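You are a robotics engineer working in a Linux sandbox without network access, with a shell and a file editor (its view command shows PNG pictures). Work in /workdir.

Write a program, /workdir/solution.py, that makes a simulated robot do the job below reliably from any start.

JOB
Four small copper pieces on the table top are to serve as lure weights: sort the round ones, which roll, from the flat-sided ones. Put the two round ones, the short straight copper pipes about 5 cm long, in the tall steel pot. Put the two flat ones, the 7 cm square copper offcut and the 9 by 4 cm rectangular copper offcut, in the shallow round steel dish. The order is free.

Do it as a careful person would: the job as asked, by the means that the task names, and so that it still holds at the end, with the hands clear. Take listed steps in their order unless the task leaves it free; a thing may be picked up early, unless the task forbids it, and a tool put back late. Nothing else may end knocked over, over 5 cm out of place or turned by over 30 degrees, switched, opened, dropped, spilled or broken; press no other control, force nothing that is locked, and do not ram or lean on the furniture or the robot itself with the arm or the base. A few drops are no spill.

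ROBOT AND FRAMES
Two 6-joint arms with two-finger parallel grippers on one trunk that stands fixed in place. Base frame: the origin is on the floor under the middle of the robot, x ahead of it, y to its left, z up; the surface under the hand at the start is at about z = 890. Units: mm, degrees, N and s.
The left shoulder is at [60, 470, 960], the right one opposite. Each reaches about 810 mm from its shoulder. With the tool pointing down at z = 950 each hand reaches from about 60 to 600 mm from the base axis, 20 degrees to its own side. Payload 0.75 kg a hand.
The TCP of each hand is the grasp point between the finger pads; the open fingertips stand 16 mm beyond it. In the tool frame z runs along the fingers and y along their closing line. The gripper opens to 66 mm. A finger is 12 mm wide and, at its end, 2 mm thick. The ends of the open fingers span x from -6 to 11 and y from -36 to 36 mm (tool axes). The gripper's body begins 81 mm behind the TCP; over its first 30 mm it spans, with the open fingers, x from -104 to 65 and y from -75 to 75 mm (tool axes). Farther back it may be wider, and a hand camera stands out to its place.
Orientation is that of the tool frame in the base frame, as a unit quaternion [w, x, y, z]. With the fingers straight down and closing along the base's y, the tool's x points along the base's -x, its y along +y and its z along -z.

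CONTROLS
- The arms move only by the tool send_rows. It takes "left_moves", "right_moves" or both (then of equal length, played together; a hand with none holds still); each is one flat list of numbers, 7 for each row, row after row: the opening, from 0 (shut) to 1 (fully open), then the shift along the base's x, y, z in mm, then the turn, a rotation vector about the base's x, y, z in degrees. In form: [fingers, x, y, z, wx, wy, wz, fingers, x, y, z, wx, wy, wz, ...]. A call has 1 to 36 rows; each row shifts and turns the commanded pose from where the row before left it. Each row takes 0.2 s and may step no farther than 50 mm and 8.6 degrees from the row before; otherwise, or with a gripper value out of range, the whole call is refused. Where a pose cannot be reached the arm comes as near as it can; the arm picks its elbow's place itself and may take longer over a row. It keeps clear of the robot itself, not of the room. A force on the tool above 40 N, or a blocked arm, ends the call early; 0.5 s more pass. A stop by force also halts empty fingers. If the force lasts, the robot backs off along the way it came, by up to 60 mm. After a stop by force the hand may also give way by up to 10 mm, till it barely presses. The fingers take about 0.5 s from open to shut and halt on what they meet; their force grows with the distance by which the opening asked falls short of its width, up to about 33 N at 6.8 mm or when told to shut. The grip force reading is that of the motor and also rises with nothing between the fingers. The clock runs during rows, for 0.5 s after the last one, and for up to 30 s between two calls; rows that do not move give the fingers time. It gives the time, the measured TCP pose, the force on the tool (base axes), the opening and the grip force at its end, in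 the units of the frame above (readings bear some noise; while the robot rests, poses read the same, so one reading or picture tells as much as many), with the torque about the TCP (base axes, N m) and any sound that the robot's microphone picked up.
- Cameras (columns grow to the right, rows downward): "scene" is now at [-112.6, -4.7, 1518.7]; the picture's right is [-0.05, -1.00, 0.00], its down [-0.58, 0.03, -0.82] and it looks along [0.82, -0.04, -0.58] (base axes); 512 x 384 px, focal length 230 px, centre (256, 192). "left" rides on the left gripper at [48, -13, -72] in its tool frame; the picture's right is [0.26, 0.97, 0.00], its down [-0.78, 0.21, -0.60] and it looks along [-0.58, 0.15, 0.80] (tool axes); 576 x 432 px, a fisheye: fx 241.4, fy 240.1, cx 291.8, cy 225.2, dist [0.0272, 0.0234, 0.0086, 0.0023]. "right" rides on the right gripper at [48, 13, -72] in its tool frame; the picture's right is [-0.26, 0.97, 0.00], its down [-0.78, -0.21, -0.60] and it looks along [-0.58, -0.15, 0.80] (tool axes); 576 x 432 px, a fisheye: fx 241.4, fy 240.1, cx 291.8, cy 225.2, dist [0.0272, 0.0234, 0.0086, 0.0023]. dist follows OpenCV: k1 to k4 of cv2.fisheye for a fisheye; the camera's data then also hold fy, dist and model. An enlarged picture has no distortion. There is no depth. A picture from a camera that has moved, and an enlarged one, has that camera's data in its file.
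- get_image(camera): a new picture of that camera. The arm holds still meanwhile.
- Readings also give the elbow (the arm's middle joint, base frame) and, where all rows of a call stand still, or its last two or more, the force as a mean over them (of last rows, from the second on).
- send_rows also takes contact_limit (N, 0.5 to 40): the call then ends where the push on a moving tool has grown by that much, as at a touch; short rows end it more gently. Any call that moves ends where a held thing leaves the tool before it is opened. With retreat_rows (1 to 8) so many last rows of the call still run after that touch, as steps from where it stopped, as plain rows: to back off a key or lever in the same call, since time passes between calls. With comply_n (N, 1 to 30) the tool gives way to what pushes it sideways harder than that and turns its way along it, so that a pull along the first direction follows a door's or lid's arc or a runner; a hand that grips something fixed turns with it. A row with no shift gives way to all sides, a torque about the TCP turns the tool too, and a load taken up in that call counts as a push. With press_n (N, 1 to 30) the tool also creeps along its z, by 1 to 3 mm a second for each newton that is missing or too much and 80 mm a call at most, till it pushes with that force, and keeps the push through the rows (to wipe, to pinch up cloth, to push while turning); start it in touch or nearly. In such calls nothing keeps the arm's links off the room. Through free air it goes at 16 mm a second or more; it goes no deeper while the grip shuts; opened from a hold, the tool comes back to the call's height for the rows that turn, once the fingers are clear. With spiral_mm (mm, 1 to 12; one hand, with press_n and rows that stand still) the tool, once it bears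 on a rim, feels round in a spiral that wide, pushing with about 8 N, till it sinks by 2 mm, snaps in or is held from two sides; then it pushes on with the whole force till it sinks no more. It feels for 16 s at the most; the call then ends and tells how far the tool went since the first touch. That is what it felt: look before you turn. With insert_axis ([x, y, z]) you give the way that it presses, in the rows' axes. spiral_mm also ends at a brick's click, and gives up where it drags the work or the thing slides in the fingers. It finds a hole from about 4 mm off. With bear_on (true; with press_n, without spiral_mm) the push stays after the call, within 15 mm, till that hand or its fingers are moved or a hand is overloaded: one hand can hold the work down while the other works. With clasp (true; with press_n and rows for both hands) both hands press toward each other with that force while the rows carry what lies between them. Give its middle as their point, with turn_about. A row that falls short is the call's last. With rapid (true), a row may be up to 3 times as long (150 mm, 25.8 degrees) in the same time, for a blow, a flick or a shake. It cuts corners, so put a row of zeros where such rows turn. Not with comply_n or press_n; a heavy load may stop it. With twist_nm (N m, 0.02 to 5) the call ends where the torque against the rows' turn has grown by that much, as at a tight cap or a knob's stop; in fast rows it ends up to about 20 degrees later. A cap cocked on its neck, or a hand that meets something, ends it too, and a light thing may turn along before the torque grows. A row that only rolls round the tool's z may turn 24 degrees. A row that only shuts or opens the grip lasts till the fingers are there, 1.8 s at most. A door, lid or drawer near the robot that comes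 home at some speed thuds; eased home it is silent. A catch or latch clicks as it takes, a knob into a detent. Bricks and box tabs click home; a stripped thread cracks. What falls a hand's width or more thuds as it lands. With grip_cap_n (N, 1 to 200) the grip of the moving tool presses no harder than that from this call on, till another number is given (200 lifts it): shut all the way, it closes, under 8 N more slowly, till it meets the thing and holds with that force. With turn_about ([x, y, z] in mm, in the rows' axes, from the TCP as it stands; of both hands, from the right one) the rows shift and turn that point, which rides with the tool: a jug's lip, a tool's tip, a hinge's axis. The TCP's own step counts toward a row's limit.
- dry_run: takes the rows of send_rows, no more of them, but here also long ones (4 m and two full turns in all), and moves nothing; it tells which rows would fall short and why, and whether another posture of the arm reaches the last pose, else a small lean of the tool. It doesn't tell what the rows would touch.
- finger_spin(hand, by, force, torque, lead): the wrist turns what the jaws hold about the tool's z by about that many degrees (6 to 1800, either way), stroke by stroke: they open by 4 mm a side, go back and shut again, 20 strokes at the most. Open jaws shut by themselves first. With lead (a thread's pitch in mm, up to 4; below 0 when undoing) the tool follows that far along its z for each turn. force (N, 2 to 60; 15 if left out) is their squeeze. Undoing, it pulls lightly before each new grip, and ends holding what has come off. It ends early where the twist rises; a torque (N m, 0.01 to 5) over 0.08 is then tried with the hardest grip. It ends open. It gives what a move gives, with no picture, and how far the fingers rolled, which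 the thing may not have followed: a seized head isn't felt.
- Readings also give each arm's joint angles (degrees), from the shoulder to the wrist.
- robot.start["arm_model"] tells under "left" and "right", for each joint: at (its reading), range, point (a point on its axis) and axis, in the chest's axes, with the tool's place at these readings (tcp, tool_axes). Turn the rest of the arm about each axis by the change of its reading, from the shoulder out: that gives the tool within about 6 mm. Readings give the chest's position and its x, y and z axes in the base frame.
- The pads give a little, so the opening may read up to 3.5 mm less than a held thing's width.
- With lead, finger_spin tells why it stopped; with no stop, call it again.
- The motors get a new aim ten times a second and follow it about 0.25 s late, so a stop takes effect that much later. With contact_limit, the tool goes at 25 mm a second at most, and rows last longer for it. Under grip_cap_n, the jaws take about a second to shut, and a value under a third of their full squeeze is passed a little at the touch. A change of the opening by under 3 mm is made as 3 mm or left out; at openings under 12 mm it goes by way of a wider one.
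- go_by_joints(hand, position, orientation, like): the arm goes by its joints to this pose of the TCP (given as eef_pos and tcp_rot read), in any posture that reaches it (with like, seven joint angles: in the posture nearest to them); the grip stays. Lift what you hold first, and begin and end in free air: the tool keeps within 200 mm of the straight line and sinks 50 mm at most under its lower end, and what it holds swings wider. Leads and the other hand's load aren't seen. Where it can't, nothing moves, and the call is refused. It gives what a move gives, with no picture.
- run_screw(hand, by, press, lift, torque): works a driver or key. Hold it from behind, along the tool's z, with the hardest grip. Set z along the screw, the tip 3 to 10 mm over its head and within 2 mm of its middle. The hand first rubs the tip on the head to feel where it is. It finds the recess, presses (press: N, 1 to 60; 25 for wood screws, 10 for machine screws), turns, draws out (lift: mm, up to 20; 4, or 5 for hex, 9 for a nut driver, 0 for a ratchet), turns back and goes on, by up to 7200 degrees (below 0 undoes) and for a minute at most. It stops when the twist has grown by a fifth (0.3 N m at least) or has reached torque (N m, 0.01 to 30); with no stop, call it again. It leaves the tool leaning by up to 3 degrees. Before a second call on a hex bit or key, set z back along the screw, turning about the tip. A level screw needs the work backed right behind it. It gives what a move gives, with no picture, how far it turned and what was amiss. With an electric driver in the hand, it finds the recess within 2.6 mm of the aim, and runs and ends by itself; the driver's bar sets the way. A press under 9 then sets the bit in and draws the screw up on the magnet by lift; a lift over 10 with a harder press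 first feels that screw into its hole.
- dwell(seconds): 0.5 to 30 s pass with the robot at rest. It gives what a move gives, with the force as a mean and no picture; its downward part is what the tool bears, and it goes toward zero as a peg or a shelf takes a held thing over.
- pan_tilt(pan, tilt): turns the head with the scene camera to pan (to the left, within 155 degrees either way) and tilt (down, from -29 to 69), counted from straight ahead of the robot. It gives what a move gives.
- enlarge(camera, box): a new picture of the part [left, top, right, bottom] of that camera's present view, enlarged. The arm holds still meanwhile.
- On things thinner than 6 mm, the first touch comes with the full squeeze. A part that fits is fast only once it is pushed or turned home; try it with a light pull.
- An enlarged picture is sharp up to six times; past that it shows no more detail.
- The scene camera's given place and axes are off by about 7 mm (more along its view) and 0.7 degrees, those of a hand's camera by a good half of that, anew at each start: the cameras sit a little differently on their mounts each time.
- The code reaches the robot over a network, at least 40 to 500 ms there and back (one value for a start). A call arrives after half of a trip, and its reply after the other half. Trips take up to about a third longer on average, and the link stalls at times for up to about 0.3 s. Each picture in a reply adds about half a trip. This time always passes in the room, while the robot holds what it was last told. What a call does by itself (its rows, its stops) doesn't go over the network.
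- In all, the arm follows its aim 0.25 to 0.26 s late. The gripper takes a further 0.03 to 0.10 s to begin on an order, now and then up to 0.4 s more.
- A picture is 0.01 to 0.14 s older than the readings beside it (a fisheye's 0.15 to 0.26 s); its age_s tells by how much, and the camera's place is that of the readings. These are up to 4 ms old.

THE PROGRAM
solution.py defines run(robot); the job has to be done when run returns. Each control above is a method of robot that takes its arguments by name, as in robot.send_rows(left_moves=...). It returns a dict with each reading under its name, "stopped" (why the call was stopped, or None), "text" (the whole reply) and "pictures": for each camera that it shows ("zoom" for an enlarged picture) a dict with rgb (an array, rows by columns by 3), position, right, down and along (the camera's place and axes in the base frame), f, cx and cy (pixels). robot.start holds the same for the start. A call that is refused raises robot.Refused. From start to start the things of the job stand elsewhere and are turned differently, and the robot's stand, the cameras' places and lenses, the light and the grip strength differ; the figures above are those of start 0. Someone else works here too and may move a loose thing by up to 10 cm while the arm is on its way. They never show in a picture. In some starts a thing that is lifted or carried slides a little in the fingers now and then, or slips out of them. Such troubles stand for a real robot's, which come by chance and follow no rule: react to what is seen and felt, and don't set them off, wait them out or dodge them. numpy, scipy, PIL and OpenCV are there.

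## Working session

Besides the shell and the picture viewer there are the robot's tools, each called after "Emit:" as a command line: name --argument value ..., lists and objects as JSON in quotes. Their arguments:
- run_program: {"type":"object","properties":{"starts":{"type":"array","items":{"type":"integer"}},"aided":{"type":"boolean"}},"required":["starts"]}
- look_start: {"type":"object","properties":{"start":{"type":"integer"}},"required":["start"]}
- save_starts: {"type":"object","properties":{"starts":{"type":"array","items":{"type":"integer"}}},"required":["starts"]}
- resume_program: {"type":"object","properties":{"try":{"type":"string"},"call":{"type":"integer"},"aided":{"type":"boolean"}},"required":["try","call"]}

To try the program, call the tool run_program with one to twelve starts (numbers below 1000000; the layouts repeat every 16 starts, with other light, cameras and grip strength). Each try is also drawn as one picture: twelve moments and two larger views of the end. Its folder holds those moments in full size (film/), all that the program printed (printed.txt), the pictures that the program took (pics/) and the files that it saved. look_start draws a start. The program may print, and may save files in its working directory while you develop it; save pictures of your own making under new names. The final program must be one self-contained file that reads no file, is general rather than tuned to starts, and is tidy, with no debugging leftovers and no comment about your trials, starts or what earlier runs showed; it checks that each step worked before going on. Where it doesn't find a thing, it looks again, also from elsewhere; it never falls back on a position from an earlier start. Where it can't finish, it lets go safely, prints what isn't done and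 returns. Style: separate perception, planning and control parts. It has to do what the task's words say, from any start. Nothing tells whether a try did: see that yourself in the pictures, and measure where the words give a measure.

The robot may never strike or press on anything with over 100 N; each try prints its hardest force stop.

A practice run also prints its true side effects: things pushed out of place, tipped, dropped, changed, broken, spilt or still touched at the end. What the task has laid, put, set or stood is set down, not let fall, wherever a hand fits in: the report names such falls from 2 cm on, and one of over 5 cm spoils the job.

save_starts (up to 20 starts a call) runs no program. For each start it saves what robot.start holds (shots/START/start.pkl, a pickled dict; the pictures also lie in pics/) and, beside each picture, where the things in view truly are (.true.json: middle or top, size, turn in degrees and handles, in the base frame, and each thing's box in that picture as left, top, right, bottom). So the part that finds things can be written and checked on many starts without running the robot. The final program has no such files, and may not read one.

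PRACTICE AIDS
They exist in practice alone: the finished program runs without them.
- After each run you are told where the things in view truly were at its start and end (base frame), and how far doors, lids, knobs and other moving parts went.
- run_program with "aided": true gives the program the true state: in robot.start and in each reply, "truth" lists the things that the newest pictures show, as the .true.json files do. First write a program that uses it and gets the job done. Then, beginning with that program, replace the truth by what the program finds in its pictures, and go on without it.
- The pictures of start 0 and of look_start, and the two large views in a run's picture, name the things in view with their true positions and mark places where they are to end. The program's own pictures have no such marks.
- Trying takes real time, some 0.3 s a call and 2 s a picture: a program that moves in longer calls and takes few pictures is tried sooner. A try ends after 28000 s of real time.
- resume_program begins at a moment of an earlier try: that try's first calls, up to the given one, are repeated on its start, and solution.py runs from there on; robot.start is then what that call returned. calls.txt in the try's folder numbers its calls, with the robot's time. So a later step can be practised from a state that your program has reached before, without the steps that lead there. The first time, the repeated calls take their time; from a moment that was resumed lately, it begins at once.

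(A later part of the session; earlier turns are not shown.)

View /workdir/dev/ver.png

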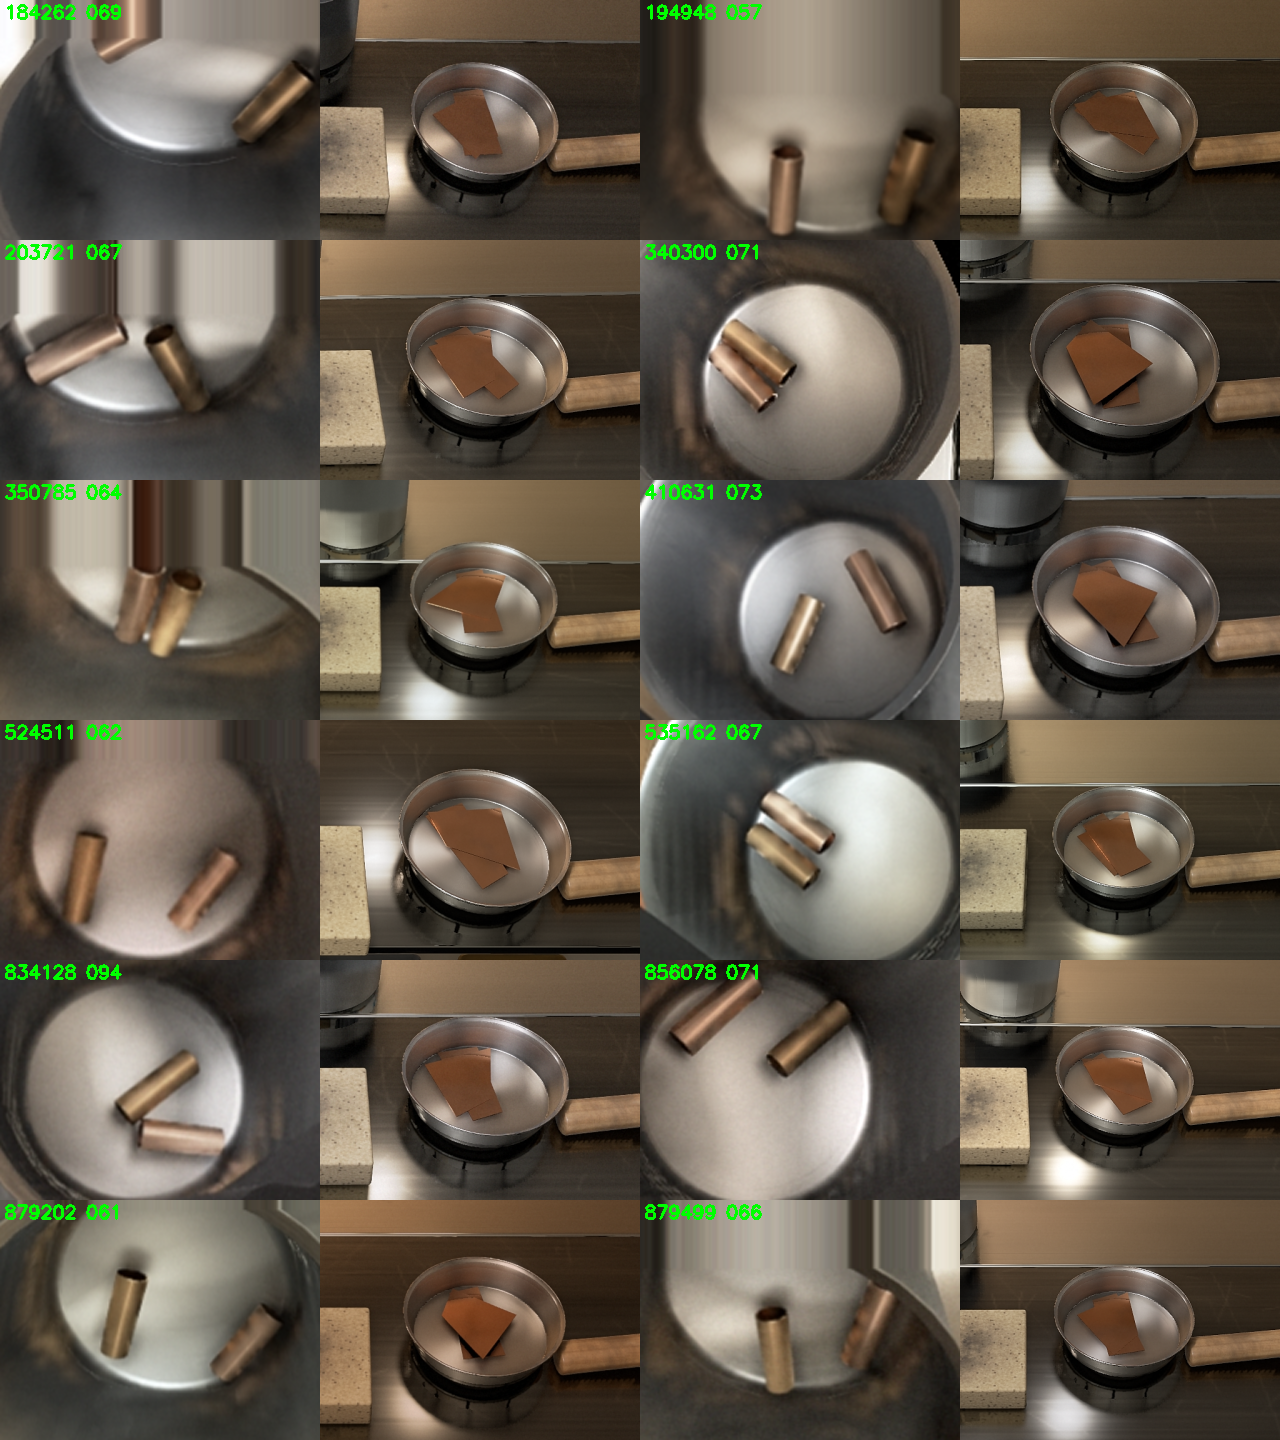

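Emit:
run_program --starts '[126205,94611,580949,819752,782446,348050,894214,95216,102733,608116,486837,870746]'

```text
start 126205: the program ran to its end; ended at 268 s after 139 calls; force stops 0; side effects: none; picture: runs/036_start126205/film.png
truly, at the start (base frame, mm): short copper pipe middle [413.0, 87.0, 930.0], turned -41.0 degrees; steel quench pot middle [594.0, 13.0, 948.0], turned 179.0 degrees; short copper pipe middle [433.0, -17.0, 930.0], turned 119.0 degrees; copper offcut middle [426.0, -9.0, 922.0], turned -151.0 degrees; dish top [480.0, -145.0, 904.0], turned -90.0 degrees; copper offcut middle [422.0, 83.0, 922.0], turned -41.0 degrees; wooden mallet middle [460.0, -365.0, 920.0], turned -86.0 degrees; firebrick middle [440.0, 75.0, 906.0], turned -90.0 degrees
truly, at the end (base frame, mm): steel quench pot middle [594.0, 13.0, 948.0], turned 179.0 degrees; copper offcut middle [491.0, -141.0, 904.0], turned -160.0 degrees; dish top [480.0, -145.0, 904.0], turned -90.0 degrees; copper offcut middle [491.0, -143.0, 905.0], turned -7.0 degrees; wooden mallet middle [460.0, -365.0, 920.0], turned -86.0 degrees; steel parts dish middle [480.0, -145.0, 911.0], turned -90.0 degrees; firebrick middle [440.0, 75.0, 906.0], turned -90.0 degrees; first bend of the curved copper strip middle [653.0, 372.0, 890.0], turned to 0.0 degrees (shut 0.0, open 70.0); second bend of the curved copper strip middle [654.0, 327.0, 890.0], turned to 0.0 degrees (shut 0.0, open 70.0)
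truly, parts that move: first bend of the curved copper strip turns from 0 (shut) to 70 (open) degrees: 0 at the start, 0 to 0 on the way, 0 at the end; second bend of the curved copper strip turns from 0 (shut) to 70 (open) degrees: 0 at the start, 0 to 0 on the way, 0 at the end; third bend of the curved copper strip turns from 0 (shut) to 70 (open) degrees: 0 at the start, 0 to 0 on the way, 0 at the end; sixth bend of the curved copper strip turns from 0 (shut) to 70 (open) degrees: 0 at the start, 0 to 0 on the way, 0 at the end; fifth bend of the curved copper strip turns from 0 (shut) to 70 (open) degrees: 0 at the start, 0 to 0 on the way, 0 at the end; fourth bend of the curved copper strip turns from 0 (shut) to 70 (open) degrees: 0 at the start, 0 to 0 on the way, 0 at the end
Done: both pipes are in the pot and both offcuts in the dish.

start 94611: the program ran to its end; ended at 262 s after 140 calls; force stops 0; side effects: none; picture: runs/036_start94611/film.png
truly, at the start (base frame, mm): short copper pipe middle [302.0, 73.0, 930.0], turned -19.0 degrees; steel quench pot middle [538.0, -54.0, 948.0], turned 23.0 degrees; short copper pipe middle [341.0, -90.0, 930.0], turned 114.0 degrees; copper offcut middle [335.0, -82.0, 922.0], turned -156.0 degrees; dish top [380.0, -232.0, 904.0], turned -90.0 degrees; copper offcut middle [312.0, 72.0, 922.0], turned -19.0 degrees; firebrick middle [340.0, -12.0, 906.0], turned -90.0 degrees; steel parts dish middle [380.0, -232.0, 911.0], turned -90.0 degrees; first bend of the curved copper strip middle [553.0, 372.0, 890.0], turned to 0.0 degrees (shut 0.0, open 70.0); second bend of the curved copper strip middle [554.0, 327.0, 890.0], turned to 0.0 degrees (shut 0.0, open 70.0); third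 bend of the curved copper strip middle [558.0, 281.0, 890.0], turned to 0.0 degrees (shut 0.0, open 70.0)
truly, at the end (base frame, mm): steel quench pot middle [538.0, -54.0, 948.0], turned 23.0 degrees; copper offcut middle [393.0, -231.0, 906.0], turned -164.0 degrees; dish top [380.0, -232.0, 904.0], turned -90.0 degrees; copper offcut middle [393.0, -228.0, 904.0], turned 4.0 degrees; wooden mallet middle [360.0, -452.0, 920.0], turned -86.0 degrees; steel parts dish middle [380.0, -232.0, 911.0], turned -90.0 degrees; first bend of the curved copper strip middle [553.0, 372.0, 890.0], turned to 0.0 degrees (shut 0.0, open 70.0); second bend of the curved copper strip middle [554.0, 327.0, 890.0], turned to 0.0 degrees (shut 0.0, open 70.0); third bend of the curved copper strip middle [558.0, 281.0, 890.0], turned to 0.0 degrees (shut 0.0, open 70.0); curved copper strip middle [564.0, 235.0, 890.0], turned -90.0 degrees; fourth bend of the curved copper strip middle [574.0, 192.0, 890.0], turned to 0.0 degrees (shut 0.0, open 70.0)
truly, parts that move: first bend of the curved copper strip turns from 0 (shut) to 70 (open) degrees: 0 at the start, 0 to 0 on the way, 0 at the end; second bend of the curved copper strip turns from 0 (shut) to 70 (open) degrees: 0 at the start, 0 to 0 on the way, 0 at the end; third bend of the curved copper strip turns from 0 (shut) to 70 (open) degrees: 0 at the start, 0 to 0 on the way, 0 at the end; fourth bend of the curved copper strip turns from 0 (shut) to 70 (open) degrees: 0 at the start, 0 to 0 on the way, 0 at the end; fifth bend of the curved copper strip turns from 0 (shut) to 70 (open) degrees: 0 at the start, 0 to 0 on the way, 0 at the end; sixth bend of the curved copper strip turns from 0 (shut) to 70 (open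) degrees: 0 at the start, 0 to 0 on the way, 0 at the end
Done: both pipes are in the pot and both offcuts in the dish.

start 580949: the program ran to its end; ended at 312 s after 147 calls; force stops 0; side effects: none; picture: runs/036_start580949/film.png
truly, at the start (base frame, mm): short copper pipe middle [340.0, 95.0, 930.0], turned -121.0 degrees; steel quench pot middle [514.0, 76.0, 948.0], turned -87.0 degrees; short copper pipe middle [327.0, -8.0, 930.0], turned -76.0 degrees; copper offcut middle [332.0, -17.0, 922.0], turned 14.0 degrees; dish top [366.0, -180.0, 904.0], turned -90.0 degrees; copper offcut middle [337.0, 85.0, 922.0], turned -121.0 degrees; wooden mallet middle [346.0, -400.0, 920.0], turned -86.0 degrees; steel parts dish middle [366.0, -180.0, 911.0], turned -90.0 degrees; first bend of the curved copper strip middle [603.0, 372.0, 890.0], turned to 0.0 degrees (shut 0.0, open 70.0); second bend of the curved copper strip middle [604.0, 327.0, 890.0], turned to 0.0 degrees (shut 0.0, open 70.0); red igniter button middle [703.0, -652.0, 1233.0], slid to -0.0 (shut 0.0, open 4.0); third bend of the curved copper strip middle [608.0, 281.0, 890.0], turned to 0.0 degrees (shut 0.0, open 70.0)
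truly, at the end (base frame, mm): steel quench pot middle [514.0, 76.0, 948.0], turned -87.0 degrees; copper offcut middle [380.0, -173.0, 904.0], turned 29.0 degrees; dish top [366.0, -180.0, 904.0], turned -90.0 degrees; copper offcut middle [371.0, -163.0, 905.0], turned -24.0 degrees; wooden mallet middle [346.0, -400.0, 920.0], turned -86.0 degrees; steel parts dish middle [366.0, -180.0, 911.0], turned -90.0 degrees; first bend of the curved copper strip middle [603.0, 372.0, 890.0], turned to 0.0 degrees (shut 0.0, open 70.0); second bend of the curved copper strip middle [604.0, 327.0, 890.0], turned to 0.0 degrees (shut 0.0, open 70.0); third bend of the curved copper strip middle [608.0, 281.0, 890.0], turned to 0.0 degrees (shut 0.0, open 70.0); firebrick middle [326.0, 40.0, 906.0], turned -90.0 degrees; curved copper strip middle [614.0, 236.0, 890.0], turned -90.0 degrees
truly, parts that move: first bend of the curved copper strip turns from 0 (shut) to 70 (open) degrees: 0 at the start, 0 to 0 on the way, 0 at the end; second bend of the curved copper strip turns from 0 (shut) to 70 (open) degrees: 0 at the start, 0 to 0 on the way, 0 at the end; red igniter button slides from 0 (shut) to 4 (open) mm: -0 at the start, -0 to -0 on the way, -0 at the end; third bend of the curved copper strip turns from 0 (shut) to 70 (open) degrees: 0 at the start, 0 to 0 on the way, 0 at the end; fourth bend of the curved copper strip turns from 0 (shut) to 70 (open) degrees: 0 at the start, 0 to 0 on the way, 0 at the end; fifth bend of the curved copper strip turns from 0 (shut) to 70 (open) degrees: 0 at the start, 0 to 0 on the way, 0 at the end; sixth bend of the curved copper strip turns from 0 (shut) to 70 (open) degrees: 0 at the start, 0 to 0 on the way, 0 at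 the end
Done: both pipes are in the pot and both offcuts in the dish.

start 819752: the program ran to its end; ended at 336 s after 166 calls; force stops 0; side effects: none; picture: runs/036_start819752/film.png
truly, at the start (base frame, mm): short copper pipe middle [281.0, 71.0, 930.0], turned -120.0 degrees; steel quench pot middle [456.0, 68.0, 948.0], turned -10.0 degrees; short copper pipe middle [312.0, -47.0, 930.0], turned 145.0 degrees; copper offcut middle [302.0, -43.0, 922.0], turned -125.0 degrees; dish top [343.0, -180.0, 904.0], turned -90.0 degrees; copper offcut middle [278.0, 61.0, 922.0], turned -120.0 degrees; steel parts dish middle [343.0, -180.0, 911.0], turned -90.0 degrees; firebrick middle [303.0, 40.0, 906.0], turned -90.0 degrees; first bend of the curved copper strip middle [553.0, 372.0, 890.0], turned to 0.0 degrees (shut 0.0, open 70.0); second bend of the curved copper strip middle [554.0, 327.0, 890.0], turned to 0.0 degrees (shut 0.0, open 70.0); third bend of the curved copper strip middle [558.0, 281.0, 890.0], turned to 0.0 degrees (shut 0.0, open 70.0); wooden mallet middle [323.0, -400.0, 920.0], turned -86.0 degrees
truly, at the end (base frame, mm): steel quench pot middle [456.0, 68.0, 948.0], turned -11.0 degrees; short copper pipe middle [493.0, 91.0, 902.0], turned -143.0 degrees; copper offcut middle [351.0, -179.0, 904.0], turned -153.0 degrees; dish top [343.0, -180.0, 904.0], turned -90.0 degrees; copper offcut middle [353.0, -181.0, 905.0], turned -18.0 degrees; wooden mallet middle [323.0, -400.0, 920.0], turned -86.0 degrees; steel parts dish middle [343.0, -180.0, 911.0], turned -90.0 degrees; first bend of the curved copper strip middle [553.0, 372.0, 890.0], turned to 0.0 degrees (shut 0.0, open 70.0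); second bend of the curved copper strip middle [554.0, 327.0, 890.0], turned to 0.0 degrees (shut 0.0, open 70.0); third bend of the curved copper strip middle [558.0, 281.0, 890.0], turned to 0.0 degrees (shut 0.0, open 70.0); curved copper strip middle [564.0, 236.0, 890.0], turned -90.0 degrees; fourth bend of the curved copper strip middle [574.0, 192.0, 890.0], turned to 0.0 degrees (shut 0.0, open 70.0); firebrick middle [303.0, 40.0, 906.0], turned -90.0 degrees
truly, parts that move: first bend of the curved copper strip turns from 0 (shut) to 70 (open) degrees: 0 at the start, 0 to 0 on the way, 0 at the end; second bend of the curved copper strip turns from 0 (shut) to 70 (open) degrees: 0 at the start, 0 to 0 on the way, 0 at the end; third bend of the curved copper strip turns from 0 (shut) to 70 (open) degrees: 0 at the start, 0 to 0 on the way, 0 at the end; fourth bend of the curved copper strip turns from 0 (shut) to 70 (open) degrees: 0 at the start, 0 to 0 on the way, 0 at the end; fifth bend of the curved copper strip turns from 0 (shut) to 70 (open) degrees: 0 at the start, 0 to 0 on the way, 0 at the end; sixth bend of the curved copper strip turns from 0 (shut) to 70 (open) degrees: 0 at the start, 0 to 0 on the way, 0 at the end
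Done: both pipes are in the pot and both offcuts in the dish.

start 782446: the program ran to its end; ended at 336 s after 146 calls; force stops 0; side effects: none; picture: runs/036_start782446/film.png
truly, at the start (base frame, mm): short copper pipe middle [351.0, 92.0, 930.0], turned -9.0 degrees; steel quench pot middle [623.0, -25.0, 948.0], turned 73.0 degrees; short copper pipe middle [362.0, -8.0, 930.0], turned -65.0 degrees; copper offcut middle [368.0, -16.0, 922.0], turned 25.0 degrees; dish top [430.0, -148.0, 904.0], turned -90.0 degrees; copper offcut middle [361.0, 93.0, 922.0], turned -9.0 degrees; wooden mallet middle [410.0, -368.0, 920.0], turned -86.0 degrees; first bend of the curved copper strip middle [603.0, 372.0, 890.0], turned to 0.0 degrees (shut 0.0, open 70.0); second bend of the curved copper strip middle [604.0, 327.0, 890.0], turned to 0.0 degrees (shut 0.0, open 70.0); steel parts dish middle [430.0, -148.0, 911.0], turned -90.0 degrees; third bend of the curved copper strip middle [608.0, 281.0, 890.0], turned to 0.0 degrees (shut 0.0, open 70.0)
truly, at the end (base frame, mm): steel quench pot middle [623.0, -25.0, 948.0], turned 73.0 degrees; copper offcut middle [441.0, -139.0, 904.0], turned 34.0 degrees; dish top [430.0, -148.0, 904.0], turned -90.0 degrees; copper offcut middle [442.0, -144.0, 905.0], turned 13.0 degrees; wooden mallet middle [410.0, -368.0, 920.0], turned -86.0 degrees; steel parts dish middle [430.0, -148.0, 911.0], turned -90.0 degrees; first bend of the curved copper strip middle [603.0, 372.0, 890.0], turned to 0.0 degrees (shut 0.0, open 70.0); second bend of the curved copper strip middle [604.0, 327.0, 890.0], turned to 0.0 degrees (shut 0.0, open 70.0); firebrick middle [390.0, 72.0, 906.0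], turned -90.0 degrees; third bend of the curved copper strip middle [608.0, 281.0, 890.0], turned to 0.0 degrees (shut 0.0, open 70.0); curved copper strip middle [614.0, 236.0, 890.0], turned -90.0 degrees
truly, parts that move: first bend of the curved copper strip turns from 0 (shut) to 70 (open) degrees: 0 at the start, 0 to 0 on the way, 0 at the end; second bend of the curved copper strip turns from 0 (shut) to 70 (open) degrees: 0 at the start, 0 to 0 on the way, 0 at the end; third bend of the curved copper strip turns from 0 (shut) to 70 (open) degrees: 0 at the start, 0 to 0 on the way, 0 at the end; fifth bend of the curved copper strip turns from 0 (shut) to 70 (open) degrees: 0 at the start, 0 to 0 on the way, 0 at the end; sixth bend of the curved copper strip turns from 0 (shut) to 70 (open) degrees: 0 at the start, 0 to 0 on the way, 0 at the end; fourth bend of the curved copper strip turns from 0 (shut) to 70 (open) degrees: 0 at the start, 0 to 0 on the way, 0 at the end
Done: both pipes are in the pot and both offcuts in the dish.

start 348050: the program ran to its end; ended at 335 s after 159 calls; force stops 0; side effects: none; picture: runs/036_start348050/film.png
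truly, at the start (base frame, mm): short copper pipe middle [340.0, 100.0, 930.0], turned -78.0 degrees; steel quench pot middle [539.0, 112.0, 948.0], turned -14.0 degrees; short copper pipe middle [341.0, 7.0, 930.0], turned -103.0 degrees; copper offcut middle [341.0, -3.0, 922.0], turned -13.0 degrees; dish top [398.0, -130.0, 904.0], turned -90.0 degrees; copper offcut middle [344.0, 91.0, 922.0], turned -78.0 degrees; wooden mallet middle [378.0, -350.0, 920.0], turned -86.0 degrees; firebrick middle [358.0, 90.0, 906.0], turned -90.0 degrees; steel parts dish middle [398.0, -130.0, 911.0], turned -90.0 degrees
truly, at the end (base frame, mm): steel quench pot middle [539.0, 112.0, 948.0], turned -14.0 degrees; copper offcut middle [411.0, -126.0, 904.0], turned 9.0 degrees; dish top [398.0, -130.0, 904.0], turned -90.0 degrees; copper offcut middle [407.0, -113.0, 909.0], turned -39.0 degrees; wooden mallet middle [378.0, -350.0, 920.0], turned -86.0 degrees; steel parts dish middle [398.0, -130.0, 911.0], turned -90.0 degrees; firebrick middle [358.0, 90.0, 906.0], turned -90.0 degrees; first bend of the curved copper strip middle [603.0, 422.0, 890.0], turned to 0.0 degrees (shut 0.0, open 70.0); second bend of the curved copper strip middle [604.0, 377.0, 890.0], turned to 0.0 degrees (shut 0.0, open 70.0); third bend of the curved copper strip middle [608.0, 331.0, 890.0], turned to 0.0 degrees (shut 0.0, open 70.0); curved copper strip middle [614.0, 286.0, 890.0], turned -90.0 degrees; fourth bend of the curved copper strip middle [624.0, 242.0, 890.0], turned to 0.0 degrees (shut 0.0, open 70.0)
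truly, parts that move: first bend of the curved copper strip turns from 0 (shut) to 70 (open) degrees: 0 at the start, 0 to 0 on the way, 0 at the end; second bend of the curved copper strip turns from 0 (shut) to 70 (open) degrees: 0 at the start, 0 to 0 on the way, 0 at the end; third bend of the curved copper strip turns from 0 (shut) to 70 (open) degrees: 0 at the start, 0 to 0 on the way, 0 at the end; fourth bend of the curved copper strip turns from 0 (shut) to 70 (open) degrees: 0 at the start, 0 to 0 on the way, 0 at the end; fifth bend of the curved copper strip turns from 0 (shut) to 70 (open) degrees: 0 at the start, 0 to 0 on the way, 0 at the end; sixth bend of the curved copper strip turns from 0 (shut) to 70 (open) degrees: 0 at the start, 0 to 0 on the way, 0 at the end
Done: both pipes are in the pot and both offcuts in the dish.

start 894214: the program ran to its end; ended at 390 s after 173 calls; force stops 0; side effects: none; picture: runs/036_start894214/film.png
truly, at the start (base frame, mm): short copper pipe middle [300.0, 78.0, 930.0], turned -149.0 degrees; steel quench pot middle [505.0, 8.0, 948.0], turned 153.0 degrees; short copper pipe middle [284.0, -32.0, 930.0], turned -162.0 degrees; copper offcut middle [275.0, -37.0, 922.0], turned -72.0 degrees; dish top [349.0, -180.0, 904.0], turned -90.0 degrees; copper offcut middle [293.0, 71.0, 922.0], turned -149.0 degrees; steel parts dish middle [349.0, -180.0, 911.0], turned -90.0 degrees; firebrick middle [309.0, 40.0, 906.0], turned -90.0 degrees; wooden mallet middle [329.0, -400.0, 920.0], turned -86.0 degrees; first bend of the curved copper strip middle [553.0, 372.0, 890.0], turned to 0.0 degrees (shut 0.0, open 70.0); second bend of the curved copper strip middle [554.0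, 327.0, 890.0], turned to 0.0 degrees (shut 0.0, open 70.0); third bend of the curved copper strip middle [558.0, 281.0, 890.0], turned to 0.0 degrees (shut 0.0, open 70.0)
truly, at the end (base frame, mm): steel quench pot middle [505.0, 8.0, 948.0], turned 153.0 degrees; copper offcut middle [361.0, -174.0, 904.0], turned 10.0 degrees; dish top [349.0, -180.0, 904.0], turned -90.0 degrees; copper offcut middle [360.0, -176.0, 905.0], turned 126.0 degrees; wooden mallet middle [329.0, -400.0, 920.0], turned -86.0 degrees; steel parts dish middle [349.0, -180.0, 911.0], turned -90.0 degrees; first bend of the curved copper strip middle [553.0, 372.0, 890.0], turned to 0.0 degrees (shut 0.0, open 70.0); second bend of the curved copper strip middle [554.0, 327.0, 890.0], turned to 0.0 degrees (shut 0.0, open 70.0); third bend of the curved copper strip middle [558.0, 281.0, 890.0], turned to 0.0 degrees (shut 0.0, open 70.0); curved copper strip middle [564.0, 236.0, 890.0], turned -90.0 degrees; fourth bend of the curved copper strip middle [574.0, 192.0, 890.0], turned to 0.0 degrees (shut 0.0, open 70.0); firebrick middle [310.0, 38.0, 906.0], turned -90.0 degrees
truly, parts that move: first bend of the curved copper strip turns from 0 (shut) to 70 (open) degrees: 0 at the start, 0 to 0 on the way, 0 at the end; second bend of the curved copper strip turns from 0 (shut) to 70 (open) degrees: 0 at the start, 0 to 0 on the way, 0 at the end; third bend of the curved copper strip turns from 0 (shut) to 70 (open) degrees: 0 at the start, 0 to 0 on the way, 0 at the end; fourth bend of the curved copper strip turns from 0 (shut) to 70 (open) degrees: 0 at the start, 0 to 0 on the way, 0 at the end; fifth bend of the curved copper strip turns from 0 (shut) to 70 (open)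 degrees: 0 at the start, 0 to 0 on the way, 0 at the end; sixth bend of the curved copper strip turns from 0 (shut) to 70 (open) degrees: 0 at the start, 0 to 0 on the way, 0 at the end
Done: both pipes are in the pot and both offcuts in the dish.

start 95216: the program ran to its end; ended at 361 s after 182 calls; force stops 0; side effects: none; picture: runs/036_start95216/film.png
truly, at the start (base frame, mm): short copper pipe middle [413.0, 125.0, 930.0], turned -162.0 degrees; steel quench pot middle [614.0, -32.0, 948.0], turned -146.0 degrees; short copper pipe middle [363.0, 8.0, 930.0], turned 77.0 degrees; copper offcut middle [363.0, 18.0, 922.0], turned 167.0 degrees; dish top [430.0, -176.0, 904.0], turned -90.0 degrees; copper offcut middle [404.0, 120.0, 922.0], turned -162.0 degrees; wooden mallet middle [410.0, -396.0, 920.0], turned -86.0 degrees; firebrick middle [390.0, 44.0, 906.0], turned -90.0 degrees; steel parts dish middle [430.0, -176.0, 911.0], turned -90.0 degrees; red igniter button middle [703.0, -602.0, 1233.0], slid to -0.0 (shut 0.0, open 4.0)
truly, at the end (base frame, mm): steel quench pot middle [614.0, -32.0, 948.0], turned -146.0 degrees; copper offcut middle [440.0, -169.0, 904.0], turned -169.0 degrees; dish top [430.0, -176.0, 904.0], turned -90.0 degrees; copper offcut middle [441.0, -176.0, 905.0], turned 109.0 degrees; wooden mallet middle [410.0, -396.0, 920.0], turned -86.0 degrees; steel parts dish middle [430.0, -176.0, 911.0], turned -90.0 degrees; first bend of the curved copper strip middle [603.0, 422.0, 890.0], turned to 0.0 degrees (shut 0.0, open 70.0); second bend of the curved copper strip middle [604.0, 377.0, 890.0], turned to 0.0 degrees (shut 0.0, open 70.0); third bend of the curved copper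 strip middle [608.0, 331.0, 890.0], turned to 0.0 degrees (shut 0.0, open 70.0); curved copper strip middle [614.0, 286.0, 890.0], turned -90.0 degrees; firebrick middle [390.0, 44.0, 906.0], turned -90.0 degrees; fourth bend of the curved copper strip middle [624.0, 242.0, 890.0], turned to 0.0 degrees (shut 0.0, open 70.0)
truly, parts that move: red igniter button slides from 0 (shut) to 4 (open) mm: -0 at the start, -0 to -0 on the way, -0 at the end; first bend of the curved copper strip turns from 0 (shut) to 70 (open) degrees: 0 at the start, 0 to 0 on the way, 0 at the end; second bend of the curved copper strip turns from 0 (shut) to 70 (open) degrees: 0 at the start, 0 to 0 on the way, 0 at the end; third bend of the curved copper strip turns from 0 (shut) to 70 (open) degrees: 0 at the start, 0 to 0 on the way, 0 at the end; fourth bend of the curved copper strip turns from 0 (shut) to 70 (open) degrees: 0 at the start, 0 to 0 on the way, 0 at the end; sixth bend of the curved copper strip turns from 0 (shut) to 70 (open) degrees: 0 at the start, 0 to 0 on the way, 0 at the end; fifth bend of the curved copper strip turns from 0 (shut) to 70 (open) degrees: 0 at the start, 0 to 0 on the way, 0 at the end; twelfth bend of the large copper sheet turns from 0 (shut) to 45 (open) degrees: -0 at the start, -0 to -0 on the way, -0 at the end
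Done: both pipes are in the pot and both offcuts in the dish.

start 102733: the program ran to its end; ended at 284 s after 144 calls; force stops 0; side effects: none; picture: runs/036_start102733/film.png
truly, at the start (base frame, mm): short copper pipe middle [413.0, 87.0, 930.0], turned -41.0 degrees; steel quench pot middle [594.0, 13.0, 948.0], turned 179.0 degrees; short copper pipe middle [433.0, -17.0, 930.0], turned 119.0 degrees; copper offcut middle [426.0, -9.0, 922.0], turned -151.0 degrees; dish top [480.0, -145.0, 904.0], turned -90.0 degrees; copper offcut middle [422.0, 83.0, 922.0], turned -41.0 degrees; wooden mallet middle [460.0, -365.0, 920.0], turned -86.0 degrees
truly, at the end (base frame, mm): steel quench pot middle [594.0, 13.0, 948.0], turned 179.0 degrees; copper offcut middle [488.0, -144.0, 904.0], turned -159.0 degrees; dish top [480.0, -145.0, 904.0], turned -90.0 degrees; copper offcut middle [491.0, -143.0, 905.0], turned -8.0 degrees; wooden mallet middle [460.0, -365.0, 920.0], turned -86.0 degrees; steel parts dish middle [480.0, -145.0, 911.0], turned -90.0 degrees; firebrick middle [440.0, 75.0, 906.0], turned -90.0 degrees; first bend of the curved copper strip middle [653.0, 372.0, 890.0], turned to 0.0 degrees (shut 0.0, open 70.0); second bend of the curved copper strip middle [654.0, 327.0, 890.0], turned to 0.0 degrees (shut 0.0, open 70.0)
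truly, parts that move: first bend of the curved copper strip turns from 0 (shut) to 70 (open) degrees: 0 at the start, 0 to 0 on the way, 0 at the end; second bend of the curved copper strip turns from 0 (shut) to 70 (open) degrees: 0 at the start, 0 to 0 on the way, 0 at the end; third bend of the curved copper strip turns from 0 (shut) to 70 (open) degrees: 0 at the start, 0 to 0 on the way, 0 at the end; sixth bend of the curved copper strip turns from 0 (shut) to 70 (open) degrees: 0 at the start, 0 to 0 on the way, 0 at the end; fifth bend of the curved copper strip turns from 0 (shut) to 70 (open) degrees: 0 at the start, 0 to 0 on the way, 0 at the end; fourth bend of the curved copper strip turns from 0 (shut) to 70 (open) degrees: 0 at the start, 0 to 0 on the way, 0 at the end
Done: both pipes are in the pot and both offcuts in the dish.

start 608116: the program ran to its end; ended at 357 s after 168 calls; force stops 0; side effects: none; picture: runs/036_start608116/film.png
truly, at the start (base frame, mm): short copper pipe middle [307.0, 122.0, 930.0], turned 32.0 degrees; steel quench pot middle [608.0, 151.0, 948.0], turned 82.0 degrees; short copper pipe middle [355.0, 21.0, 930.0], turned 169.0 degrees; copper offcut middle [345.0, 21.0, 922.0], turned -101.0 degrees; dish top [380.0, -118.0, 904.0], turned -90.0 degrees; copper offcut middle [314.0, 129.0, 922.0], turned 32.0 degrees; wooden mallet middle [360.0, -338.0, 920.0], turned -86.0 degrees; firebrick middle [340.0, 102.0, 906.0], turned -90.0 degrees; red igniter button middle [653.0, -452.0, 1233.0], slid to -0.0 (shut 0.0, open 4.0); torch gas valve middle [679.0, -525.0, 1181.0], turned to 0.0 degrees (shut 0.0, open 180.0); propane torch middle [655.0, -457.0, 1071.0], turned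 -160.0 degrees; steel parts dish middle [380.0, -118.0, 911.0], turned -90.0 degrees; sixth bend of the curved copper strip middle [600.0, 305.0, 890.0], turned to 0.0 degrees (shut 0.0, open 70.0); fifth bend of the curved copper strip middle [586.0, 348.0, 890.0], turned to 0.0 degrees (shut 0.0, open 70.0)
truly, at the end (base frame, mm): steel quench pot middle [608.0, 151.0, 948.0], turned 82.0 degrees; copper offcut middle [391.0, -116.0, 905.0], turned -148.0 degrees; dish top [380.0, -118.0, 904.0], turned -90.0 degrees; copper offcut middle [391.0, -112.0, 904.0], turned 11.0 degrees; wooden mallet middle [360.0, -338.0, 920.0], turned -86.0 degrees; steel parts dish middle [380.0, -118.0, 911.0], turned -90.0 degrees; curved copper strip middle [564.0, 436.0, 890.0], turned -90.0 degrees; third bend of the curved copper strip middle [558.0, 481.0, 890.0], turned to 0.0 degrees (shut 0.0, open 70.0); fourth bend of the curved copper strip middle [574.0, 392.0, 890.0], turned to 0.0 degrees (shut 0.0, open 70.0); red igniter button middle [653.0, -452.0, 1233.0], slid to -0.0 (shut 0.0, open 4.0); second bend of the curved copper strip middle [554.0, 527.0, 890.0], turned to 0.0 degrees (shut 0.0, open 70.0); firebrick middle [340.0, 102.0, 906.0], turned -90.0 degrees; fifth bend of the curved copper strip middle [586.0, 348.0, 890.0], turned to 0.0 degrees (shut 0.0, open 70.0); first bend of the curved copper strip middle [553.0, 572.0, 890.0], turned to 0.0 degrees (shut 0.0, open 70.0); propane torch middle [655.0, -457.0, 1071.0], turned -160.0 degrees; sixth bend of the curved copper strip middle [600.0, 305.0, 890.0], turned to 0.0 degrees (shut 0.0, open 70.0)
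truly, parts that move: red igniter button slides from 0 (shut) to 4 (open) mm: -0 at the start, -0 to -0 on the way, -0 at the end; torch gas valve turns from 0 (shut) to 180 (open) degrees: 0 at the start, 0 to 0 on the way, 0 at the end; sixth bend of the curved copper strip turns from 0 (shut) to 70 (open) degrees: 0 at the start, 0 to 0 on the way, 0 at the end; fifth bend of the curved copper strip turns from 0 (shut) to 70 (open) degrees: 0 at the start, 0 to 0 on the way, 0 at the end; third bend of the curved copper strip turns from 0 (shut) to 70 (open) degrees: 0 at the start, 0 to 0 on the way, 0 at the end; fourth bend of the curved copper strip turns from 0 (shut) to 70 (open) degrees: 0 at the start, 0 to 0 on the way, 0 at the end; second bend of the curved copper strip turns from 0 (shut) to 70 (open) degrees: 0 at the start, 0 to 0 on the way, 0 at the end; first bend of the curved copper strip turns from 0 (shut) to 70 (open) degrees: 0 at the start, 0 to 0 on the way, 0 at the end
Done: both pipes are in the pot and both offcuts in the dish.

start 486837: the program ran to its end; ended at 345 s after 160 calls; force stops 0; side effects: none; picture: runs/036_start486837/film.png
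truly, at the start (base frame, mm): short copper pipe middle [340.0, 95.0, 930.0], turned -121.0 degrees; steel quench pot middle [514.0, 76.0, 948.0], turned -87.0 degrees; short copper pipe middle [327.0, -8.0, 930.0], turned -76.0 degrees; copper offcut middle [332.0, -17.0, 922.0], turned 14.0 degrees; dish top [366.0, -180.0, 904.0], turned -90.0 degrees; copper offcut middle [337.0, 85.0, 922.0], turned -121.0 degrees; wooden mallet middle [346.0, -400.0, 920.0], turned -86.0 degrees; firebrick middle [326.0, 40.0, 906.0], turned -90.0 degrees; steel parts dish middle [366.0, -180.0, 911.0], turned -90.0 degrees
truly, at the end (base frame, mm): steel quench pot middle [514.0, 76.0, 948.0], turned -87.0 degrees; copper offcut middle [375.0, -172.0, 904.0], turned 34.0 degrees; dish top [366.0, -180.0, 904.0], turned -90.0 degrees; copper offcut middle [374.0, -174.0, 905.0], turned -20.0 degrees; wooden mallet middle [346.0, -400.0, 920.0], turned -86.0 degrees; steel parts dish middle [366.0, -180.0, 911.0], turned -90.0 degrees; first bend of the curved copper strip middle [603.0, 372.0, 890.0], turned to 0.0 degrees (shut 0.0, open 70.0); second bend of the curved copper strip middle [604.0, 327.0, 890.0], turned to 0.0 degrees (shut 0.0, open 70.0); third bend of the curved copper strip middle [608.0, 281.0, 890.0], turned to 0.0 degrees (shut 0.0, open 70.0); curved copper strip middle [614.0, 236.0, 890.0], turned -90.0 degrees; firebrick middle [326.0, 40.0, 906.0], turned -90.0 degrees
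truly, parts that move: first bend of the curved copper strip turns from 0 (shut) to 70 (open) degrees: 0 at the start, 0 to 0 on the way, 0 at the end; second bend of the curved copper strip turns from 0 (shut) to 70 (open) degrees: 0 at the start, 0 to 0 on the way, 0 at the end; third bend of the curved copper strip turns from 0 (shut) to 70 (open) degrees: 0 at the start, 0 to 0 on the way, 0 at the end; fifth bend of the curved copper strip turns from 0 (shut) to 70 (open) degrees: 0 at the start, 0 to 0 on the way, 0 at the end; fourth bend of the curved copper strip turns from 0 (shut) to 70 (open) degrees: 0 at the start, 0 to 0 on the way, 0 at the end; sixth bend of the curved copper strip turns from 0 (shut) to 70 (open) degrees: 0 at the start, 0 to 0 on the way, 0 at the end
Done: both pipes are in the pot and both offcuts in the dish.

start 870746: the program ran to its end; ended at 354 s after 168 calls; force stops 0; side effects: none; picture: runs/036_start870746/film.png
truly, at the start (base frame, mm): short copper pipe middle [377.0, 147.0, 930.0], turned -159.0 degrees; steel quench pot middle [678.0, 140.0, 948.0], turned -178.0 degrees; short copper pipe middle [388.0, 86.0, 930.0], turned -69.0 degrees; copper offcut middle [394.0, 77.0, 922.0], turned 21.0 degrees; dish top [430.0, -61.0, 904.0], turned -90.0 degrees; copper offcut middle [368.0, 142.0, 922.0], turned -159.0 degrees; wooden mallet middle [410.0, -281.0, 920.0], turned -86.0 degrees; firebrick middle [390.0, 159.0, 906.0], turned -90.0 degrees; steel parts dish middle [430.0, -61.0, 911.0], turned -90.0 degrees; propane torch middle [705.0, -507.0, 1071.0], turned -160.0 degrees; torch gas valve middle [729.0, -575.0, 1181.0], turned to 0.0 degrees (shut 0.0, open 180.0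)
truly, at the end (base frame, mm): steel quench pot middle [678.0, 140.0, 948.0], turned -178.0 degrees; copper offcut middle [443.0, -58.0, 904.0], turned 2.0 degrees; dish top [430.0, -61.0, 904.0], turned -90.0 degrees; copper offcut middle [442.0, -62.0, 905.0], turned 116.0 degrees; wooden mallet middle [410.0, -281.0, 920.0], turned -86.0 degrees; firebrick middle [390.0, 158.0, 906.0], turned -90.0 degrees; third bend of the curved copper strip middle [608.0, 431.0, 890.0], turned to 0.0 degrees (shut 0.0, open 70.0); curved copper strip middle [614.0, 386.0, 890.0], turned -90.0 degrees; second bend of the curved copper strip middle [604.0, 477.0, 890.0], turned to 0.0 degrees (shut 0.0, open 70.0); fourth bend of the curved copper strip middle [624.0, 342.0, 890.0], turned to 0.0 degrees (shut 0.0, open 70.0); first bend of the curved copper strip middle [603.0, 522.0, 890.0], turned to 0.0 degrees (shut 0.0, open 70.0); fifth bend of the curved copper strip middle [636.0, 298.0, 890.0], turned to 0.0 degrees (shut 0.0, open 70.0); steel parts dish middle [430.0, -61.0, 911.0], turned -90.0 degrees; propane torch middle [705.0, -507.0, 1071.0], turned -160.0 degrees; sixth bend of the curved copper strip middle [650.0, 255.0, 890.0], turned to 0.0 degrees (shut 0.0, open 70.0)
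truly, parts that move: torch gas valve turns from 0 (shut) to 180 (open) degrees: 0 at the start, 0 to 0 on the way, 0 at the end; third bend of the curved copper strip turns from 0 (shut) to 70 (open) degrees: 0 at the start, 0 to 0 on the way, 0 at the end; second bend of the curved copper strip turns from 0 (shut) to 70 (open) degrees: 0 at the start, 0 to 0 on the way, 0 at the end; first bend of the curved copper strip turns from 0 (shut) to 70 (open) degrees: 0 at the start, 0 to 0 on the way, 0 at the end; fourth bend of the curved copper strip turns from 0 (shut) to 70 (open) degrees: 0 at the start, 0 to 0 on the way, 0 at the end; fifth bend of the curved copper strip turns from 0 (shut) to 70 (open) degrees: 0 at the start, 0 to 0 on the way, 0 at the end; sixth bend of the curved copper strip turns from 0 (shut) to 70 (open) degrees: 0 at the start, 0 to 0 on the way, 0 at the end; twelfth bend of the large copper sheet turns from 0 (shut) to 45 (open) degrees: -0 at the start, -0 to -0 on the way, -0 at the end
Done: both pipes are in the pot and both offcuts in the dish.
```

```bash
cd /workdir; for d in runs/036_*; do echo $d $(grep -c Trouble $d/printed.txt); done; python3 dev/ver.py 036; cat runs/03[56]_*/printed.txt | sort | uniq -c; sed -n 1,12p runs/036_start95216/calls.txt | cut -c1-160
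```

```text
runs/036_start102733 0
runs/036_start126205 0
runs/036_start348050 0
runs/036_start486837 0
runs/036_start580949 0
runs/036_start608116 0
runs/036_start782446 0
runs/036_start819752 0
runs/036_start870746 0
runs/036_start894214 0
runs/036_start94611 0
runs/036_start95216 0
     24 Done: both pipes are in the pot and both offcuts in the dish.
1 3.2 s send_rows
2 5.4 s send_rows
3 6.7 s pan_tilt
4 6.8 s get_image
5 7.4 s enlarge
6 7.7 s enlarge
7 8.1 s enlarge
8 17.4 s send_rows
9 17.6 s get_image
10 20.6 s send_rows
11 20.7 s get_image
12 24.7 s send_rows
```

View /workdir/dev/ver.png

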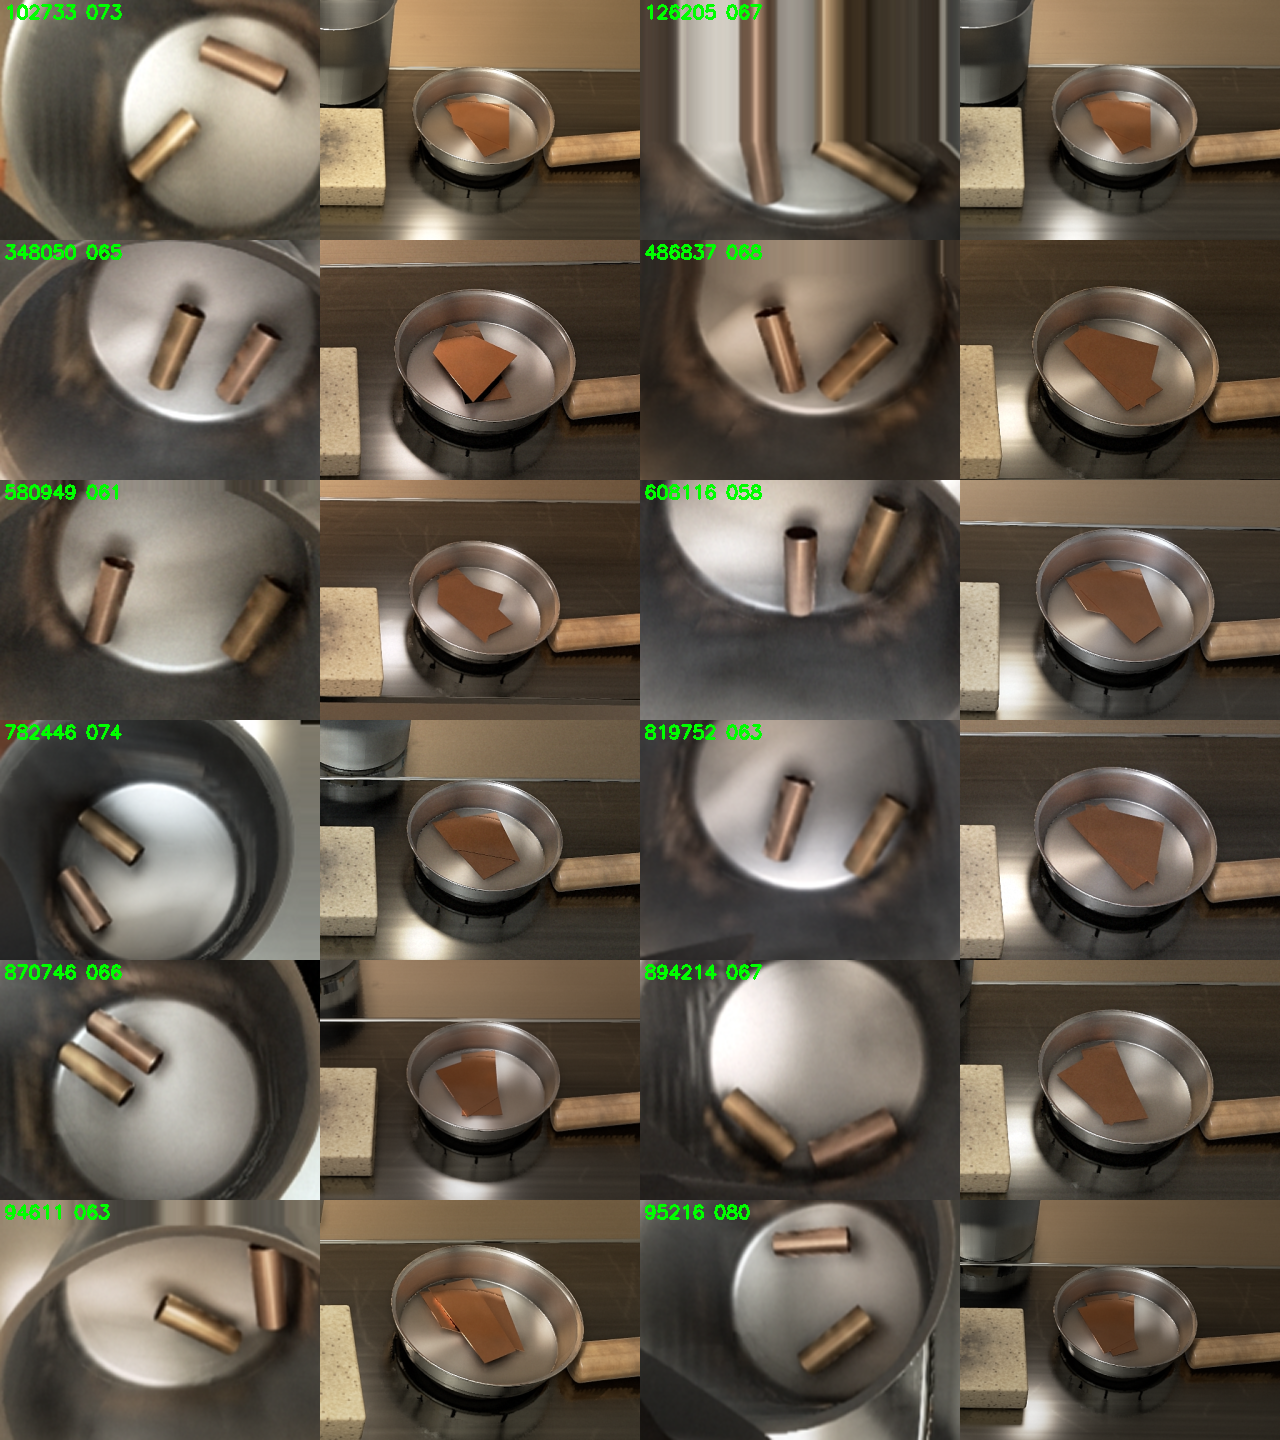

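View /workdir/runs/036_start348050/film.png

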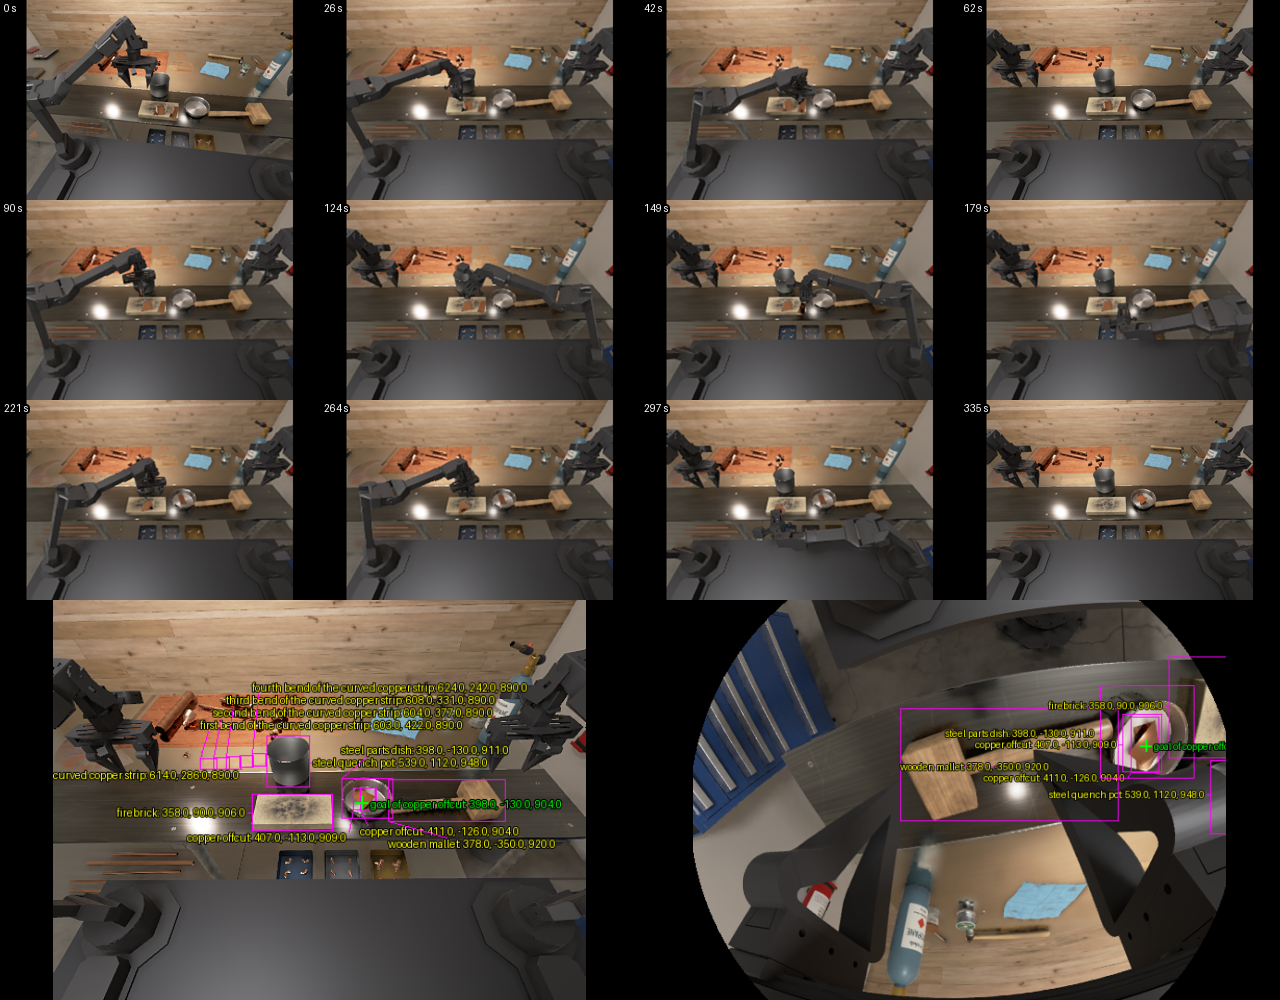

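```bash
cd /workdir; cmp solution.py dev/final_035.py && echo same; grep -nE "open\(|pickle|truth|import |time\.|print\(" solution.py; grep -niE "#.*(trial|start [0-9]|earlier|run [0-9]|tried|debug)" solution.py; python3 - <<'EOF'
import ast,re
s=open('/workdir/solution.py').read(); t=ast.parse(s)
names=[n.name for n in ast.walk(t) if isinstance(n,(ast.FunctionDef,ast.ClassDef))]+[x.id for n in t.body if isinstance(n,ast.Assign) for g in n.targets for x in ast.walk(g) if isinstance(x,ast.Name)]
print('unused:',[n for n in set(names) if len(re.findall(r'\b'+n+r'\b',s))<2 and not n.startswith('__')])
EOF
```

```text
same
9:import copy
10:from collections import Counter
11:from dataclasses import dataclass, field, replace
13:import cv2
14:import numpy as np
15:from scipy.optimize import least_squares
16:from scipy.spatial.distance import cdist
17:from scipy.spatial.transform import Rotation
2042:                    print(f"Trouble with the {hand.side} hand: {trouble}")
2044:            print(f"Not done: a {name} is not known to be in the {(POT if name == PIPE.name else DISH).name}.")
2046:            print("Done: both pipes are in the pot and both offcuts in the dish.")
2054:                print("Trouble:", trouble)
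unused: []
```

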